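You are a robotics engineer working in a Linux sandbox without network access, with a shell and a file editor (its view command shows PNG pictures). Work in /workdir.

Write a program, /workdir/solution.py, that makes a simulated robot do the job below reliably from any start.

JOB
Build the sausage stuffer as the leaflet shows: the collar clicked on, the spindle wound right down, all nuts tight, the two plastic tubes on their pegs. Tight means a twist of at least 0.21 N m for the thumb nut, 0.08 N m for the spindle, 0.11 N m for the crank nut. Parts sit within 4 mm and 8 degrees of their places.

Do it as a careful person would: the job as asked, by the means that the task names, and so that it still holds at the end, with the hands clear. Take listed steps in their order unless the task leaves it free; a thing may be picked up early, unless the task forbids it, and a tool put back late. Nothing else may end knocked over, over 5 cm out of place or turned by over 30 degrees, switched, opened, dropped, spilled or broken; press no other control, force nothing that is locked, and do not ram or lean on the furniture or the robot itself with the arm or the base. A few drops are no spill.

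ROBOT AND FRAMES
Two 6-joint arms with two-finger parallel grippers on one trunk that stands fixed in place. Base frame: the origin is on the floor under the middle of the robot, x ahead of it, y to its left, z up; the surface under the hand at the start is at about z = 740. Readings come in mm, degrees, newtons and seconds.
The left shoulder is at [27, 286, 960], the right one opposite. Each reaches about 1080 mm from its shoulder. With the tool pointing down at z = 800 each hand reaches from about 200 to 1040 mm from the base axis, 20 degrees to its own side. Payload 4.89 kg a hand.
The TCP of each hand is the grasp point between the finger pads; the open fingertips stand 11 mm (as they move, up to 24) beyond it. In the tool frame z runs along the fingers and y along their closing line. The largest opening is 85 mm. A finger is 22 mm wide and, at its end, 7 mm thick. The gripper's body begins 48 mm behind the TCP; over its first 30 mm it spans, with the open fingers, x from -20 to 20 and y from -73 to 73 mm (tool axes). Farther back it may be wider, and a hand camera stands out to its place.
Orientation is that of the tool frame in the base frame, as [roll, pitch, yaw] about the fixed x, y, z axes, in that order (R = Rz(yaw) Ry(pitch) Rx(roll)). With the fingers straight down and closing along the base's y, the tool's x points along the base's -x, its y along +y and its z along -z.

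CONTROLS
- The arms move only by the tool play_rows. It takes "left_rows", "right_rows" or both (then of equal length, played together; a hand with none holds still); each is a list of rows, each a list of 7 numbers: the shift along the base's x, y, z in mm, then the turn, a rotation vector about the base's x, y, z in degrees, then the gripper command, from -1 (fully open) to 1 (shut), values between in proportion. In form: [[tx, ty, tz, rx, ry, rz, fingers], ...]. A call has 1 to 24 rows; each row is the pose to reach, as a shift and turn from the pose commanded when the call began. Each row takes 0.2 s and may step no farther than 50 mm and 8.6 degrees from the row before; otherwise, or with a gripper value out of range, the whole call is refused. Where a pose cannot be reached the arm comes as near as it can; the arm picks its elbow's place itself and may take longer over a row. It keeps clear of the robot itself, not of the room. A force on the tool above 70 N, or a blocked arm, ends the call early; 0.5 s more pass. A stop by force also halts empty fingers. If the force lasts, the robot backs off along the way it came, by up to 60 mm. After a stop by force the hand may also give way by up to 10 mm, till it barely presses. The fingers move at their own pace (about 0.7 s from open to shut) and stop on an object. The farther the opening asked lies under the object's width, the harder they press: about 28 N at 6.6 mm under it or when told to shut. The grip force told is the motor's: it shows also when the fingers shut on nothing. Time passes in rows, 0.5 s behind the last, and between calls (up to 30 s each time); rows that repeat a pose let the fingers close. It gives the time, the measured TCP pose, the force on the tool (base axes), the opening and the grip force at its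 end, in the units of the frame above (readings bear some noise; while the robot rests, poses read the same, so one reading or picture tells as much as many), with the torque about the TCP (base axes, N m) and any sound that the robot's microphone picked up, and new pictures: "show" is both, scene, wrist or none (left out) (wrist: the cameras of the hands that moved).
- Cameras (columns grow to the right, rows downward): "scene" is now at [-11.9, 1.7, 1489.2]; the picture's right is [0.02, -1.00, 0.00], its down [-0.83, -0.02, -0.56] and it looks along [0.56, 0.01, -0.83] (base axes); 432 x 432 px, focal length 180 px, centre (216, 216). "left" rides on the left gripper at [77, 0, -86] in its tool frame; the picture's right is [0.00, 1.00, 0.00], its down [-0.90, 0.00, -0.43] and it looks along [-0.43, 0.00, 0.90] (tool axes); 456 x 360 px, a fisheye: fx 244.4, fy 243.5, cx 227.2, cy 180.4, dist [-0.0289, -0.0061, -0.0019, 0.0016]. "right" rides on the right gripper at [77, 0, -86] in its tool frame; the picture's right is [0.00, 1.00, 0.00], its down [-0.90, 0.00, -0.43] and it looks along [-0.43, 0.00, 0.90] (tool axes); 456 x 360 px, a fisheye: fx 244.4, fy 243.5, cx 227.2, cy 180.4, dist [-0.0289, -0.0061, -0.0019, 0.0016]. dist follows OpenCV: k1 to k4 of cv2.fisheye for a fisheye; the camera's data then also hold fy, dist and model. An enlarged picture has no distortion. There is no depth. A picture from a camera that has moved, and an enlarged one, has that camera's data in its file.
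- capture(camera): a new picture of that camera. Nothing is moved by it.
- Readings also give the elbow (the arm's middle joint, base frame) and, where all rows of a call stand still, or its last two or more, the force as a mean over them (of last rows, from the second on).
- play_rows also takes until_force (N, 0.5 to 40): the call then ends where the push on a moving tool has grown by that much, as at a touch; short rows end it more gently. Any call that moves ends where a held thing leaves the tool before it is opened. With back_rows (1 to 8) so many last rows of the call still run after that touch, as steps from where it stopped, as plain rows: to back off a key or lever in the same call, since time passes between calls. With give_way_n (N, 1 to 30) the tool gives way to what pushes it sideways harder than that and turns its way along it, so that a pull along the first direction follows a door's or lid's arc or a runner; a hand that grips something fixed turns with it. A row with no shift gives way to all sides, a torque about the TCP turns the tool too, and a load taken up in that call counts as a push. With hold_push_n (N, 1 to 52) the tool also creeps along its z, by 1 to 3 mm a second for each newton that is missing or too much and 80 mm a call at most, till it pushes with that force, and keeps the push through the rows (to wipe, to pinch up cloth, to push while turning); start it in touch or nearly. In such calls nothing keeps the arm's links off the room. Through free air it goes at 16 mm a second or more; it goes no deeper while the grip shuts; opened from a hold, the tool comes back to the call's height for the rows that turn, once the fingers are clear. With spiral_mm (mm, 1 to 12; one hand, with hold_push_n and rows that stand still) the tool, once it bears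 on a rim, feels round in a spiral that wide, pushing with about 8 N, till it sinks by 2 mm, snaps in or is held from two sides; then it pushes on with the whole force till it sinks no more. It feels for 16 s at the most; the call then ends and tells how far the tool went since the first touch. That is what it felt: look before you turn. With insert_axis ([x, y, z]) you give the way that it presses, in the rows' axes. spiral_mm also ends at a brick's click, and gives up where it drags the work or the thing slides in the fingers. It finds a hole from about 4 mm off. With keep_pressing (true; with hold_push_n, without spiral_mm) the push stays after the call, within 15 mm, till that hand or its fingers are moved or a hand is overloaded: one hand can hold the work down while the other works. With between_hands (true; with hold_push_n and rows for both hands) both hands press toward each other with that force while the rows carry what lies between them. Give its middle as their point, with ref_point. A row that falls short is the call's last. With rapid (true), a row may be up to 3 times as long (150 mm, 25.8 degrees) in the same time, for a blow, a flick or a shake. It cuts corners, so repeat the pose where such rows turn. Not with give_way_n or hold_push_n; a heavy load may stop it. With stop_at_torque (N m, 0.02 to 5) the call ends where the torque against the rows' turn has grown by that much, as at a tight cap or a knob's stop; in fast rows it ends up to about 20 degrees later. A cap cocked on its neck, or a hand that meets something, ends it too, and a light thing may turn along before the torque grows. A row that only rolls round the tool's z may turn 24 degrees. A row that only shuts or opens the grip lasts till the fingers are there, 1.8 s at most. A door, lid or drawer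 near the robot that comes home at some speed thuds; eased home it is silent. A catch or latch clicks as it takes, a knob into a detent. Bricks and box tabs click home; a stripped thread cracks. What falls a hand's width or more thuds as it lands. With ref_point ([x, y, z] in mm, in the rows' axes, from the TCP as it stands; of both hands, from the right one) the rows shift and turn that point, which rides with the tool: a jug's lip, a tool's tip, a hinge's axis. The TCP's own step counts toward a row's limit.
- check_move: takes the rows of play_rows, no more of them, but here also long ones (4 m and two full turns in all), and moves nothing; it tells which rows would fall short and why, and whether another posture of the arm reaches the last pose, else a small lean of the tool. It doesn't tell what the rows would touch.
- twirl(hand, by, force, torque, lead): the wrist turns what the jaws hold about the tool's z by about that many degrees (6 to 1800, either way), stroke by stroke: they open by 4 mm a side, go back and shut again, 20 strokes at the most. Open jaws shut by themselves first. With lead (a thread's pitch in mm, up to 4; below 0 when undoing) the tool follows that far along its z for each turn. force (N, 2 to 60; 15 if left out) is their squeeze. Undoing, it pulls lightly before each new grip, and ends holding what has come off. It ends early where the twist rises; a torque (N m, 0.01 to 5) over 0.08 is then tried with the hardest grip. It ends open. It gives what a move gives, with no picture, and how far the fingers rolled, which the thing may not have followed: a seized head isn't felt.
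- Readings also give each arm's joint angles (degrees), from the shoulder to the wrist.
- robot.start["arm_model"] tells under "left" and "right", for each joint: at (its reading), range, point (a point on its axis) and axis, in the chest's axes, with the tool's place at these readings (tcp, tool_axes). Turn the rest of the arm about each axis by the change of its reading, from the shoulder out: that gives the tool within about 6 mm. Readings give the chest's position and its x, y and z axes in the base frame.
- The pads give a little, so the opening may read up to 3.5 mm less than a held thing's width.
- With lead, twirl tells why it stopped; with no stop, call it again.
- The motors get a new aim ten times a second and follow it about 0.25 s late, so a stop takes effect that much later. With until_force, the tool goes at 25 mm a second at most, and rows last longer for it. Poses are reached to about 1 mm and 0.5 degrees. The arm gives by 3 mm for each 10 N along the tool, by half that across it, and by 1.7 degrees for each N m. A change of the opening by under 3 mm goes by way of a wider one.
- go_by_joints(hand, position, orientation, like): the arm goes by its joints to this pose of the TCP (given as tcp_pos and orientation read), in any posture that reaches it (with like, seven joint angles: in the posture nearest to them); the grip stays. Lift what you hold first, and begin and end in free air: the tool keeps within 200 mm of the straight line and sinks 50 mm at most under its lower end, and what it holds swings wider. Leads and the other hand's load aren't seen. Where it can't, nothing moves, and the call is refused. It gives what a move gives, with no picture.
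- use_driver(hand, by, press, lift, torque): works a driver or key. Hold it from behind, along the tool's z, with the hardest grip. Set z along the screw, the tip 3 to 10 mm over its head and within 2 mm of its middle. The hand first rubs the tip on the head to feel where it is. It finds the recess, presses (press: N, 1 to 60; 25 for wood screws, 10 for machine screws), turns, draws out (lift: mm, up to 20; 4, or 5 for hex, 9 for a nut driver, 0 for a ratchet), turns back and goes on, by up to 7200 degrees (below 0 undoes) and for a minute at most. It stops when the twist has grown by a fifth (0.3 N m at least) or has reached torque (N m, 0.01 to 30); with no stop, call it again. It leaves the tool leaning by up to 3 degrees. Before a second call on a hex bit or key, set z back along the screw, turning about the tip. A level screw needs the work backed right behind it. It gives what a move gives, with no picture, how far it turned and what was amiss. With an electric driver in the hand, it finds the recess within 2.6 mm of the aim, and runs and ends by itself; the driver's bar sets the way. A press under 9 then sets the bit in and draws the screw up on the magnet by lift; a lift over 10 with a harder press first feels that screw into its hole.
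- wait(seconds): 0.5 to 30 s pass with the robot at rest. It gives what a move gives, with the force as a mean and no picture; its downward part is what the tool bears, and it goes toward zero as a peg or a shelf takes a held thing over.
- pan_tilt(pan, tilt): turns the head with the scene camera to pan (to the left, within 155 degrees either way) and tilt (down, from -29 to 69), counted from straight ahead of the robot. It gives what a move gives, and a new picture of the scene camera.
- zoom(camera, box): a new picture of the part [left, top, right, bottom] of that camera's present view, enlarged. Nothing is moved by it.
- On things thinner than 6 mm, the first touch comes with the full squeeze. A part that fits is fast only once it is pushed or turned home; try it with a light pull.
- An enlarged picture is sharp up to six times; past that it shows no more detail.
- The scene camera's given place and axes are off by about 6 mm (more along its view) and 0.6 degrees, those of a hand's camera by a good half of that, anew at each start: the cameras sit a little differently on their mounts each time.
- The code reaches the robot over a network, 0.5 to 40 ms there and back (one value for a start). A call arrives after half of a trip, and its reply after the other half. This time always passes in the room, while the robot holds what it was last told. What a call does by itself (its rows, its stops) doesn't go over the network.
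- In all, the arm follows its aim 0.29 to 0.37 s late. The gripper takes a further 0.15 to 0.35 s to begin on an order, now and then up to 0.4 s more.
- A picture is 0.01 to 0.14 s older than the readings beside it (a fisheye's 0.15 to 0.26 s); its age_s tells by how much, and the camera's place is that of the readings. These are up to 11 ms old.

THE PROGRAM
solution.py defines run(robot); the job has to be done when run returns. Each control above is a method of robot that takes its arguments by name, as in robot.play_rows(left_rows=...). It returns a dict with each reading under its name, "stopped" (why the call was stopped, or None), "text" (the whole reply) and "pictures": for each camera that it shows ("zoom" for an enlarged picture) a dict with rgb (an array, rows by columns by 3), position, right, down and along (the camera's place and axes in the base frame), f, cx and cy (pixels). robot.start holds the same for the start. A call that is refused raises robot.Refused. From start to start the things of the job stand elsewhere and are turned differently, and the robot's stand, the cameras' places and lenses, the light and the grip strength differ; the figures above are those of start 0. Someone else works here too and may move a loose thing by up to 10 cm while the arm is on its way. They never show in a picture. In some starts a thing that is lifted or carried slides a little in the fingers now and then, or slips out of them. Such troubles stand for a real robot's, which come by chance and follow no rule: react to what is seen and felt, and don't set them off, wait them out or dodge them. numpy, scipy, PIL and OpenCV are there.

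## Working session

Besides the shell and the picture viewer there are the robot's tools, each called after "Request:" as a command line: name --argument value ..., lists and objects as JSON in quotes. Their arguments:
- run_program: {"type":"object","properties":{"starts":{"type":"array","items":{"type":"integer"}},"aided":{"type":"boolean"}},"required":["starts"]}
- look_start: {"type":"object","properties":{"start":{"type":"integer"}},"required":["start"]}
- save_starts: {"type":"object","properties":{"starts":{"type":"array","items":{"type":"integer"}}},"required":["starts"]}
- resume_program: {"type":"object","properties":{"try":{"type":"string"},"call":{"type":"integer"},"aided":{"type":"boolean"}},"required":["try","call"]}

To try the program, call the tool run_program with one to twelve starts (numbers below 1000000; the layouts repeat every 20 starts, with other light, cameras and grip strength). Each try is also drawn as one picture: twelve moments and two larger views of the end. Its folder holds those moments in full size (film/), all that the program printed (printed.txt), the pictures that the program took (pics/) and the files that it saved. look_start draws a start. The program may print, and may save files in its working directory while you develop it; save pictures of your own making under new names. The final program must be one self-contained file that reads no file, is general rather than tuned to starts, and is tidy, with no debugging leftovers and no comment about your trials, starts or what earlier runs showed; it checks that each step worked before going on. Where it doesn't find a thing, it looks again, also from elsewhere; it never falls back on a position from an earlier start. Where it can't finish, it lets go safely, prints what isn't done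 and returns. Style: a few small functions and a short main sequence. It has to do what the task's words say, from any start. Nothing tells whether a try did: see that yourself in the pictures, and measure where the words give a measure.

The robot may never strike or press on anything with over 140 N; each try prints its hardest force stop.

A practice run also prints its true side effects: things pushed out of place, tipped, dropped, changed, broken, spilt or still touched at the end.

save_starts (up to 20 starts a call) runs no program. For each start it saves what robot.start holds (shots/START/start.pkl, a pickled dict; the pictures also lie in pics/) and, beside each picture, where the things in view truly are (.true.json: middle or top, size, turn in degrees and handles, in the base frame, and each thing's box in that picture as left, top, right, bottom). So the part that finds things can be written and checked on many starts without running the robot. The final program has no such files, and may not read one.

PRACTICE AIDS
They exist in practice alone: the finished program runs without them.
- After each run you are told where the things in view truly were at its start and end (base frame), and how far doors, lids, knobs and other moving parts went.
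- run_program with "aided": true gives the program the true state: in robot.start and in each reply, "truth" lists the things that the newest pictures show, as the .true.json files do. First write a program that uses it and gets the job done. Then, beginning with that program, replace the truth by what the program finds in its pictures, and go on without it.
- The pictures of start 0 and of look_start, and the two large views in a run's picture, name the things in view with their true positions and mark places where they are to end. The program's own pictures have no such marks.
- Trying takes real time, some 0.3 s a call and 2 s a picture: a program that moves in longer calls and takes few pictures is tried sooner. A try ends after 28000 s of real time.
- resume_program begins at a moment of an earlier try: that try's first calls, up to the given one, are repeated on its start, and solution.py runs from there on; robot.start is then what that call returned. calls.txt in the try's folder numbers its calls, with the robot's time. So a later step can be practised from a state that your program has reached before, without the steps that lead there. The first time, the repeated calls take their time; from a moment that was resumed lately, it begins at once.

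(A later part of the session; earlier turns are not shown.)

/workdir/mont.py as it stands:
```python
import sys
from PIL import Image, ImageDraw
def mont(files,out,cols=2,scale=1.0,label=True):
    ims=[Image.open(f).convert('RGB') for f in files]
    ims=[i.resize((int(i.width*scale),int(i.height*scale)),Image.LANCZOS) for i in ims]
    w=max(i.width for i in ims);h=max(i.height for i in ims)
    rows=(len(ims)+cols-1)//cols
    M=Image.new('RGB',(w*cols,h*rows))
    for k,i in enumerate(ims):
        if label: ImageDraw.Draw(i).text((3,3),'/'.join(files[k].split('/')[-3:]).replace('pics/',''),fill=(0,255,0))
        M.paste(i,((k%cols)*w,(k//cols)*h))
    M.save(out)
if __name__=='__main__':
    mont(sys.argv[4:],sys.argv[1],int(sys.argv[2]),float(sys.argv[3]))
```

Request:
run_program --starts '[1,2,3,4,5,6,7,8,9,10]' --aided true

```text
start 1: the program ran to its end; ended at 0 s after 2 calls; force stops 0; side effects: none; picture: runs/006_start1/film.png
truly, at the start (base frame, mm): stuffer base middle [664.0, -137.0, 825.0], turned -87.0 degrees; stuffer barrel middle [722.0, 66.0, 790.0], turned -87.0 degrees; steel tube middle [535.0, 26.0, 766.0], turned -87.0 degrees; locking fork middle [644.0, 52.0, 777.0], turned -87.0 degrees; piston middle [728.0, 216.0, 794.0], turned -87.0 degrees; piston seal middle [512.0, 227.0, 760.0], turned 85.0 degrees; seal plate middle [624.0, 211.0, 765.0], turned -87.0 degrees; stuffer bridge middle [685.0, -370.0, 765.0], turned -90.0 degrees; spacer middle [760.0, -300.0, 810.0], turned -90.0 degrees; washer middle [615.0, -300.0, 757.0], turned -90.0 degrees; white tube middle [761.0, -410.0, 790.0], turned 40.0 degrees; spacer middle [760.0, -355.0, 810.0], turned -90.0 degrees; washer middle [615.0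, -355.0, 757.0], turned -90.0 degrees; black tube middle [729.0, -495.0, 790.0], turned -13.0 degrees; crank middle [837.0, -529.0, 763.0], turned 100.0 degrees; stem collar middle [476.0, 86.0, 755.0], turned -15.0 degrees
truly, at the end (base frame, mm): stuffer base middle [664.0, -137.0, 825.0], turned -87.0 degrees; stuffer barrel middle [722.0, 66.0, 790.0], turned -87.0 degrees; steel tube middle [535.0, 26.0, 766.0], turned -87.0 degrees; locking fork middle [644.0, 52.0, 777.0], turned -87.0 degrees; piston middle [728.0, 216.0, 794.0], turned -87.0 degrees; piston seal middle [512.0, 227.0, 760.0], turned 85.0 degrees; seal plate middle [624.0, 211.0, 765.0], turned -87.0 degrees; stuffer bridge middle [685.0, -370.0, 765.0], turned -90.0 degrees; spacer middle [760.0, -300.0, 810.0], turned -90.0 degrees; washer middle [615.0, -300.0, 757.0], turned -90.0 degrees; white tube middle [761.0, -410.0, 790.0], turned 40.0 degrees; spacer middle [760.0, -355.0, 810.0], turned -90.0 degrees; washer middle [615.0, -355.0, 757.0], turned -90.0 degrees; black tube middle [729.0, -495.0, 790.0], turned -13.0 degrees; crank middle [837.0, -529.0, 763.0], turned 100.0 degrees; stem collar middle [476.0, 86.0, 755.0], turned -15.0 degrees

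start 2: the program ran to its end; ended at 0 s after 2 calls; force stops 0; side effects: none; picture: runs/006_start2/film.png
truly, at the start (base frame, mm): stuffer base middle [501.0, -27.0, 825.0], turned -89.0 degrees; stuffer barrel middle [584.0, 170.0, 790.0], turned -90.0 degrees; steel tube middle [394.0, 140.0, 766.0], turned -90.0 degrees; locking fork middle [505.0, 160.0, 777.0], turned -90.0 degrees; piston middle [597.0, 320.0, 794.0], turned -90.0 degrees; piston seal middle [323.0, 316.0, 755.0], turned 103.0 degrees; seal plate middle [493.0, 320.0, 765.0], turned -90.0 degrees; stuffer bridge middle [535.0, -270.0, 765.0], turned -90.0 degrees; spacer middle [610.0, -200.0, 810.0], turned -90.0 degrees; washer middle [465.0, -200.0, 757.0], turned -90.0 degrees; white tube middle [582.0, -392.0, 790.0], turned 9.0 degrees; spacer middle [610.0, -255.0, 810.0], turned -90.0 degrees; washer middle [465.0, -255.0, 757.0], turned -90.0 degrees; black tube middle [644.0, -420.0, 790.0], turned -46.0 degrees; crank middle [547.0, -468.0, 765.0], turned -9.0 degrees; stem collar middle [483.0, 247.0, 755.0], turned -49.0 degrees
truly, at the end (base frame, mm): stuffer base middle [501.0, -27.0, 825.0], turned -89.0 degrees; stuffer barrel middle [584.0, 170.0, 790.0], turned -90.0 degrees; steel tube middle [394.0, 140.0, 766.0], turned -90.0 degrees; locking fork middle [505.0, 160.0, 777.0], turned -90.0 degrees; piston middle [597.0, 320.0, 794.0], turned -90.0 degrees; piston seal middle [323.0, 316.0, 755.0], turned 103.0 degrees; seal plate middle [493.0, 320.0, 765.0], turned -90.0 degrees; stuffer bridge middle [535.0, -270.0, 765.0], turned -90.0 degrees; spacer middle [610.0, -200.0, 810.0], turned -90.0 degrees; washer middle [465.0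, -200.0, 757.0], turned -90.0 degrees; white tube middle [582.0, -392.0, 790.0], turned 9.0 degrees; spacer middle [610.0, -255.0, 810.0], turned -90.0 degrees; washer middle [465.0, -255.0, 757.0], turned -90.0 degrees; black tube middle [644.0, -420.0, 790.0], turned -46.0 degrees; crank middle [547.0, -468.0, 765.0], turned -9.0 degrees; stem collar middle [483.0, 247.0, 755.0], turned -49.0 degrees

start 3: the program ran to its end; ended at 0 s after 2 calls; force stops 0; side effects: none; picture: runs/006_start3/film.png
truly, at the start (base frame, mm): stuffer base middle [680.0, -180.0, 825.0], turned -90.0 degrees; stuffer barrel middle [716.0, 19.0, 790.0], turned -95.0 degrees; steel tube middle [524.0, 4.0, 766.0], turned -95.0 degrees; locking fork middle [636.0, 15.0, 777.0], turned -95.0 degrees; piston middle [741.0, 167.0, 794.0], turned -95.0 degrees; piston seal middle [511.0, -161.0, 744.0], turned -107.0 degrees; seal plate middle [637.0, 175.0, 765.0], turned -95.0 degrees; stuffer bridge middle [685.0, -420.0, 765.0], turned -90.0 degrees; spacer middle [760.0, -350.0, 810.0], turned -90.0 degrees; washer middle [615.0, -350.0, 757.0], turned -90.0 degrees; white tube middle [792.0, -490.0, 790.0], turned -94.0 degrees; spacer middle [760.0, -405.0, 810.0], turned -90.0 degrees; washer middle [615.0, -405.0, 757.0], turned -90.0 degrees; black tube middle [702.0, -672.0, 782.0], turned 54.0 degrees; crank middle [538.0, -356.0, 771.0], turned -84.0 degrees; stem collar middle [583.0, 61.0, 755.0], turned 88.0 degrees
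truly, at the end (base frame, mm): stuffer base middle [680.0, -180.0, 825.0], turned -90.0 degrees; stuffer barrel middle [716.0, 19.0, 790.0], turned -95.0 degrees; steel tube middle [524.0, 4.0, 766.0], turned -95.0 degrees; locking fork middle [636.0, 15.0, 777.0], turned -95.0 degrees; piston middle [741.0, 167.0, 794.0], turned -95.0 degrees; piston seal middle [511.0, -161.0, 744.0], turned -107.0 degrees; seal plate middle [637.0, 175.0, 765.0], turned -95.0 degrees; stuffer bridge middle [685.0, -420.0, 765.0], turned -90.0 degrees; spacer middle [760.0, -350.0, 810.0], turned -90.0 degrees; washer middle [615.0, -350.0, 757.0], turned -90.0 degrees; white tube middle [792.0, -490.0, 790.0], turned -94.0 degrees; spacer middle [760.0, -405.0, 810.0], turned -90.0 degrees; washer middle [615.0, -405.0, 757.0], turned -90.0 degrees; black tube middle [702.0, -672.0, 782.0], turned 54.0 degrees; crank middle [538.0, -356.0, 771.0], turned -84.0 degrees; stem collar middle [583.0, 61.0, 755.0], turned 88.0 degrees

start 4: the program ran to its end; ended at 0 s after 2 calls; force stops 0; side effects: none; picture: runs/006_start4/film.png
truly, at the start (base frame, mm): stuffer base middle [530.0, -130.0, 825.0], turned -90.0 degrees; stuffer barrel middle [584.0, 67.0, 790.0], turned -90.0 degrees; steel tube middle [395.0, 37.0, 766.0], turned -90.0 degrees; locking fork middle [505.0, 57.0, 777.0], turned -90.0 degrees; piston middle [597.0, 217.0, 794.0], turned -90.0 degrees; piston seal middle [357.0, 146.0, 757.0], turned -171.0 degrees; seal plate middle [493.0, 217.0, 765.0], turned -90.0 degrees; stuffer bridge middle [431.0, -351.0, 757.0], turned -91.0 degrees; spacer middle [610.0, -300.0, 810.0], turned -90.0 degrees; washer middle [465.0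, -300.0, 757.0], turned -90.0 degrees; white tube middle [610.0, -440.0, 790.0], turned -90.0 degrees; spacer middle [610.0, -355.0, 810.0], turned -90.0 degrees; washer middle [465.0, -355.0, 757.0], turned -90.0 degrees; black tube middle [643.0, -498.0, 790.0], turned 39.0 degrees; crank middle [381.0, -117.0, 763.0], turned 15.0 degrees; stem collar middle [296.0, 35.0, 747.0], turned 83.0 degrees
truly, at the end (base frame, mm): stuffer base middle [530.0, -130.0, 825.0], turned -90.0 degrees; stuffer barrel middle [584.0, 67.0, 790.0], turned -90.0 degrees; steel tube middle [395.0, 37.0, 766.0], turned -90.0 degrees; locking fork middle [505.0, 57.0, 777.0], turned -90.0 degrees; piston middle [597.0, 217.0, 794.0], turned -90.0 degrees; piston seal middle [357.0, 146.0, 757.0], turned -171.0 degrees; seal plate middle [493.0, 217.0, 765.0], turned -90.0 degrees; stuffer bridge middle [431.0, -351.0, 757.0], turned -91.0 degrees; spacer middle [610.0, -300.0, 810.0], turned -90.0 degrees; washer middle [465.0, -300.0, 757.0], turned -90.0 degrees; white tube middle [610.0, -440.0, 790.0], turned -90.0 degrees; spacer middle [610.0, -355.0, 810.0], turned -90.0 degrees; washer middle [465.0, -355.0, 757.0], turned -90.0 degrees; black tube middle [643.0, -498.0, 790.0], turned 39.0 degrees; crank middle [381.0, -117.0, 763.0], turned 15.0 degrees; stem collar middle [296.0, 35.0, 747.0], turned 83.0 degrees

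start 5: the program ran to its end; ended at 0 s after 2 calls; force stops 0; side effects: none; picture: runs/006_start5/film.png
truly, at the start (base frame, mm): stuffer base middle [592.0, -26.0, 825.0], turned -90.0 degrees; stuffer barrel middle [686.0, 171.0, 790.0], turned -89.0 degrees; steel tube middle [497.0, 139.0, 766.0], turned -89.0 degrees; locking fork middle [608.0, 160.0, 777.0], turned -89.0 degrees; piston middle [698.0, 321.0, 794.0], turned -89.0 degrees; piston seal middle [441.0, 308.0, 758.0], turned 60.0 degrees; seal plate middle [566.0, 357.0, 764.0], turned -169.0 degrees; stuffer bridge middle [591.0, -298.0, 765.0], turned 45.0 degrees; spacer middle [710.0, -200.0, 810.0], turned -90.0 degrees; washer middle [565.0, -200.0, 757.0], turned -90.0 degrees; white tube middle [710.0, -340.0, 790.0], turned -90.0 degrees; spacer middle [710.0, -255.0, 810.0], turned -90.0 degrees; washer middle [565.0, -255.0, 757.0], turned -90.0 degrees; black tube middle [602.0, -507.0, 782.0], turned -1.0 degrees; crank middle [763.0, -435.0, 763.0], turned 88.0 degrees; stem collar middle [401.0, 209.0, 747.0], turned -162.0 degrees
truly, at the end (base frame, mm): stuffer base middle [592.0, -26.0, 825.0], turned -90.0 degrees; stuffer barrel middle [686.0, 171.0, 790.0], turned -89.0 degrees; steel tube middle [497.0, 139.0, 766.0], turned -89.0 degrees; locking fork middle [608.0, 160.0, 777.0], turned -89.0 degrees; piston middle [698.0, 321.0, 794.0], turned -89.0 degrees; piston seal middle [441.0, 308.0, 758.0], turned 60.0 degrees; seal plate middle [566.0, 357.0, 764.0], turned -169.0 degrees; stuffer bridge middle [591.0, -298.0, 765.0], turned 45.0 degrees; spacer middle [710.0, -200.0, 810.0], turned -90.0 degrees; washer middle [565.0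, -200.0, 757.0], turned -90.0 degrees; white tube middle [710.0, -340.0, 790.0], turned -90.0 degrees; spacer middle [710.0, -255.0, 810.0], turned -90.0 degrees; washer middle [565.0, -255.0, 757.0], turned -90.0 degrees; black tube middle [602.0, -507.0, 782.0], turned -1.0 degrees; crank middle [763.0, -435.0, 763.0], turned 88.0 degrees; stem collar middle [401.0, 209.0, 747.0], turned -162.0 degrees

start 6: the program ran to its end; ended at 0 s after 2 calls; force stops 0; side effects: none; picture: runs/006_start6/film.png
truly, at the start (base frame, mm): stuffer base middle [506.0, -63.0, 825.0], turned -89.0 degrees; stuffer barrel middle [580.0, 121.0, 790.0], turned -89.0 degrees; steel tube middle [391.0, 89.0, 766.0], turned -89.0 degrees; locking fork middle [501.0, 110.0, 777.0], turned -89.0 degrees; piston middle [592.0, 271.0, 794.0], turned -89.0 degrees; piston seal middle [329.0, 324.0, 753.0], turned 90.0 degrees; seal plate middle [474.0, 364.0, 754.0], turned 102.0 degrees; stuffer bridge middle [535.0, -320.0, 765.0], turned -90.0 degrees; spacer middle [610.0, -250.0, 810.0], turned -90.0 degrees; washer middle [465.0, -250.0, 757.0], turned -90.0 degrees; white tube middle [564.0, -459.0, 790.0], turned 128.0 degrees; spacer middle [610.0, -305.0, 810.0], turned -90.0 degrees; washer middle [465.0, -305.0, 757.0], turned -90.0 degrees; black tube middle [633.0, -475.0, 790.0], turned -10.0 degrees; crank middle [445.0, -431.0, 779.0], turned 69.0 degrees; stem collar middle [323.0, 219.0, 755.0], turned -97.0 degrees
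truly, at the end (base frame, mm): stuffer base middle [506.0, -63.0, 825.0], turned -89.0 degrees; stuffer barrel middle [580.0, 121.0, 790.0], turned -89.0 degrees; steel tube middle [391.0, 89.0, 766.0], turned -89.0 degrees; locking fork middle [501.0, 110.0, 777.0], turned -89.0 degrees; piston middle [592.0, 271.0, 794.0], turned -89.0 degrees; piston seal middle [329.0, 324.0, 753.0], turned 90.0 degrees; seal plate middle [474.0, 364.0, 754.0], turned 102.0 degrees; stuffer bridge middle [535.0, -320.0, 765.0], turned -90.0 degrees; spacer middle [610.0, -250.0, 810.0], turned -90.0 degrees; washer middle [465.0, -250.0, 757.0], turned -90.0 degrees; white tube middle [564.0, -459.0, 790.0], turned 128.0 degrees; spacer middle [610.0, -305.0, 810.0], turned -90.0 degrees; washer middle [465.0, -305.0, 757.0], turned -90.0 degrees; black tube middle [633.0, -475.0, 790.0], turned -10.0 degrees; crank middle [445.0, -431.0, 779.0], turned 69.0 degrees; stem collar middle [323.0, 219.0, 755.0], turned -97.0 degrees

start 7: the program ran to its end; ended at 0 s after 2 calls; force stops 0; side effects: none; picture: runs/006_start7/film.png
truly, at the start (base frame, mm): stuffer base middle [580.0, 20.0, 825.0], turned -90.0 degrees; stuffer barrel middle [634.0, 220.0, 790.0], turned -90.0 degrees; steel tube middle [444.0, 190.0, 766.0], turned -90.0 degrees; locking fork middle [555.0, 210.0, 777.0], turned -90.0 degrees; piston middle [647.0, 370.0, 794.0], turned -90.0 degrees; piston seal middle [397.0, 429.0, 753.0], turned -137.0 degrees; seal plate middle [543.0, 370.0, 765.0], turned -90.0 degrees; stuffer bridge middle [655.0, -416.0, 749.0], turned -179.0 degrees; spacer middle [660.0, -150.0, 810.0], turned -90.0 degrees; washer middle [515.0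, -150.0, 757.0], turned -90.0 degrees; white tube middle [602.0, -288.0, 790.0], turned 139.0 degrees; spacer middle [660.0, -205.0, 810.0], turned -90.0 degrees; washer middle [515.0, -205.0, 757.0], turned -90.0 degrees; black tube middle [690.0, -350.0, 790.0], turned 73.0 degrees; crank middle [754.0, -305.0, 763.0], turned 83.0 degrees; stem collar middle [364.0, 291.0, 751.0], turned -129.0 degrees
truly, at the end (base frame, mm): stuffer base middle [580.0, 20.0, 825.0], turned -90.0 degrees; stuffer barrel middle [634.0, 220.0, 790.0], turned -90.0 degrees; steel tube middle [444.0, 190.0, 766.0], turned -90.0 degrees; locking fork middle [555.0, 210.0, 777.0], turned -90.0 degrees; piston middle [647.0, 370.0, 794.0], turned -90.0 degrees; piston seal middle [397.0, 429.0, 753.0], turned -137.0 degrees; seal plate middle [543.0, 370.0, 765.0], turned -90.0 degrees; stuffer bridge middle [655.0, -416.0, 749.0], turned -179.0 degrees; spacer middle [660.0, -150.0, 810.0], turned -90.0 degrees; washer middle [515.0, -150.0, 757.0], turned -90.0 degrees; white tube middle [602.0, -288.0, 790.0], turned 139.0 degrees; spacer middle [660.0, -205.0, 810.0], turned -90.0 degrees; washer middle [515.0, -205.0, 757.0], turned -90.0 degrees; black tube middle [690.0, -350.0, 790.0], turned 73.0 degrees; crank middle [754.0, -305.0, 763.0], turned 83.0 degrees; stem collar middle [364.0, 291.0, 751.0], turned -129.0 degrees

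start 8: the program ran to its end; ended at 0 s after 2 calls; force stops 0; side effects: none; picture: runs/006_start8/film.png
truly, at the start (base frame, mm): stuffer base middle [530.0, 20.0, 825.0], turned -90.0 degrees; stuffer barrel middle [340.0, 12.0, 782.0], turned -44.0 degrees; steel tube middle [392.0, 206.0, 766.0], turned -91.0 degrees; locking fork middle [503.0, 224.0, 777.0], turned -91.0 degrees; piston middle [597.0, 383.0, 794.0], turned -91.0 degrees; piston seal middle [355.0, 367.0, 756.0], turned -170.0 degrees; seal plate middle [493.0, 384.0, 765.0], turned -91.0 degrees; stuffer bridge middle [539.0, -187.0, 765.0], turned -103.0 degrees; spacer middle [610.0, -150.0, 810.0], turned -90.0 degrees; washer middle [465.0, -150.0, 757.0], turned -90.0 degrees; white tube middle [610.0, -290.0, 790.0], turned -90.0 degrees; spacer middle [610.0, -205.0, 810.0], turned -90.0 degrees; washer middle [465.0, -205.0, 757.0], turned -90.0 degrees; black tube middle [654.0, -476.0, 782.0], turned -2.0 degrees; crank middle [305.0, -371.0, 768.0], turned 68.0 degrees; stem collar middle [474.0, 286.0, 755.0], turned 76.0 degrees
truly, at the end (base frame, mm): stuffer base middle [530.0, 20.0, 825.0], turned -90.0 degrees; stuffer barrel middle [340.0, 12.0, 782.0], turned -44.0 degrees; steel tube middle [392.0, 206.0, 766.0], turned -91.0 degrees; locking fork middle [503.0, 224.0, 777.0], turned -91.0 degrees; piston middle [597.0, 383.0, 794.0], turned -91.0 degrees; piston seal middle [355.0, 367.0, 756.0], turned -170.0 degrees; seal plate middle [493.0, 384.0, 765.0], turned -91.0 degrees; stuffer bridge middle [539.0, -187.0, 765.0], turned -103.0 degrees; spacer middle [610.0, -150.0, 810.0], turned -90.0 degrees; washer middle [465.0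, -150.0, 757.0], turned -90.0 degrees; white tube middle [610.0, -290.0, 790.0], turned -90.0 degrees; spacer middle [610.0, -205.0, 810.0], turned -90.0 degrees; washer middle [465.0, -205.0, 757.0], turned -90.0 degrees; black tube middle [654.0, -476.0, 782.0], turned -2.0 degrees; crank middle [305.0, -371.0, 768.0], turned 68.0 degrees; stem collar middle [474.0, 286.0, 755.0], turned 76.0 degrees

start 9: the program ran to its end; ended at 0 s after 2 calls; force stops 0; side effects: none; picture: runs/006_start9/film.png
truly, at the start (base frame, mm): stuffer base middle [560.0, -17.0, 825.0], turned -94.0 degrees; stuffer barrel middle [626.0, 179.0, 790.0], turned -88.0 degrees; steel tube middle [438.0, 141.0, 766.0], turned -88.0 degrees; locking fork middle [548.0, 165.0, 777.0], turned -88.0 degrees; piston middle [633.0, 329.0, 794.0], turned -88.0 degrees; piston seal middle [404.0, 415.0, 749.0], turned 128.0 degrees; seal plate middle [523.0, 341.0, 764.0], turned 8.0 degrees; stuffer bridge middle [584.0, -232.0, 765.0], turned 95.0 degrees; spacer middle [660.0, -200.0, 810.0], turned -90.0 degrees; washer middle [515.0, -200.0, 757.0], turned -90.0 degrees; white tube middle [628.0, -412.0, 790.0], turned -164.0 degrees; spacer middle [660.0, -255.0, 810.0], turned -90.0 degrees; washer middle [515.0, -255.0, 757.0], turned -90.0 degrees; black tube middle [724.0, -495.0, 751.0], turned 39.0 degrees; crank middle [759.0, -342.0, 763.0], turned 109.0 degrees; stem collar middle [391.0, 238.0, 755.0], turned -75.0 degrees
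truly, at the end (base frame, mm): stuffer base middle [560.0, -17.0, 825.0], turned -94.0 degrees; stuffer barrel middle [626.0, 179.0, 790.0], turned -88.0 degrees; steel tube middle [438.0, 141.0, 766.0], turned -88.0 degrees; locking fork middle [548.0, 165.0, 777.0], turned -88.0 degrees; piston middle [633.0, 329.0, 794.0], turned -88.0 degrees; piston seal middle [404.0, 415.0, 749.0], turned 128.0 degrees; seal plate middle [523.0, 341.0, 764.0], turned 8.0 degrees; stuffer bridge middle [584.0, -232.0, 765.0], turned 95.0 degrees; spacer middle [660.0, -200.0, 810.0], turned -90.0 degrees; washer middle [515.0, -200.0, 757.0], turned -90.0 degrees; white tube middle [628.0, -412.0, 790.0], turned -164.0 degrees; spacer middle [660.0, -255.0, 810.0], turned -90.0 degrees; washer middle [515.0, -255.0, 757.0], turned -90.0 degrees; black tube middle [724.0, -495.0, 751.0], turned 39.0 degrees; crank middle [759.0, -342.0, 763.0], turned 109.0 degrees; stem collar middle [391.0, 238.0, 755.0], turned -75.0 degrees

start 10: the program ran to its end; ended at 0 s after 2 calls; force stops 0; side effects: none; picture: runs/006_start10/film.png
truly, at the start (base frame, mm): stuffer base middle [554.0, -96.0, 825.0], turned -92.0 degrees; stuffer barrel middle [634.0, 120.0, 790.0], turned -90.0 degrees; steel tube middle [444.0, 90.0, 766.0], turned -90.0 degrees; locking fork middle [555.0, 110.0, 777.0], turned -90.0 degrees; piston middle [647.0, 270.0, 794.0], turned -90.0 degrees; piston seal middle [391.0, 355.0, 749.0], turned -154.0 degrees; seal plate middle [543.0, 270.0, 765.0], turned -90.0 degrees; stuffer bridge middle [585.0, -320.0, 765.0], turned -90.0 degrees; spacer middle [660.0, -250.0, 810.0], turned -90.0 degrees; washer middle [515.0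, -250.0, 757.0], turned -90.0 degrees; white tube middle [672.0, -359.0, 790.0], turned -139.0 degrees; spacer middle [660.0, -305.0, 810.0], turned -90.0 degrees; washer middle [515.0, -305.0, 757.0], turned -90.0 degrees; black tube middle [673.0, -556.0, 751.0], turned -4.0 degrees; crank middle [478.0, -477.0, 771.0], turned 170.0 degrees; stem collar middle [346.0, 147.0, 747.0], turned -173.0 degrees
truly, at the end (base frame, mm): stuffer base middle [554.0, -96.0, 825.0], turned -92.0 degrees; stuffer barrel middle [634.0, 120.0, 790.0], turned -90.0 degrees; steel tube middle [444.0, 90.0, 766.0], turned -90.0 degrees; locking fork middle [555.0, 110.0, 777.0], turned -90.0 degrees; piston middle [647.0, 270.0, 794.0], turned -90.0 degrees; piston seal middle [391.0, 355.0, 749.0], turned -154.0 degrees; seal plate middle [543.0, 270.0, 765.0], turned -90.0 degrees; stuffer bridge middle [585.0, -320.0, 765.0], turned -90.0 degrees; spacer middle [660.0, -250.0, 810.0], turned -90.0 degrees; washer middle [515.0, -250.0, 757.0], turned -90.0 degrees; white tube middle [672.0, -359.0, 790.0], turned -139.0 degrees; spacer middle [660.0, -305.0, 810.0], turned -90.0 degrees; washer middle [515.0, -305.0, 757.0], turned -90.0 degrees; black tube middle [673.0, -556.0, 751.0], turned -4.0 degrees; crank middle [478.0, -477.0, 771.0], turned 170.0 degrees; stem collar middle [346.0, 147.0, 747.0], turned -173.0 degrees
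```

```bash
cd /workdir; python3 mont.py v/a.png 4 0.9 $(for s in 1 2 3 4 5 6; do ls runs/006_start$s/pics/*zoom.png; done); python3 mont.py v/b.png 4 0.9 $(for s in 7 8 9 10; do ls runs/006_start$s/pics/*zoom.png; done)
```

```text
(no output)
```

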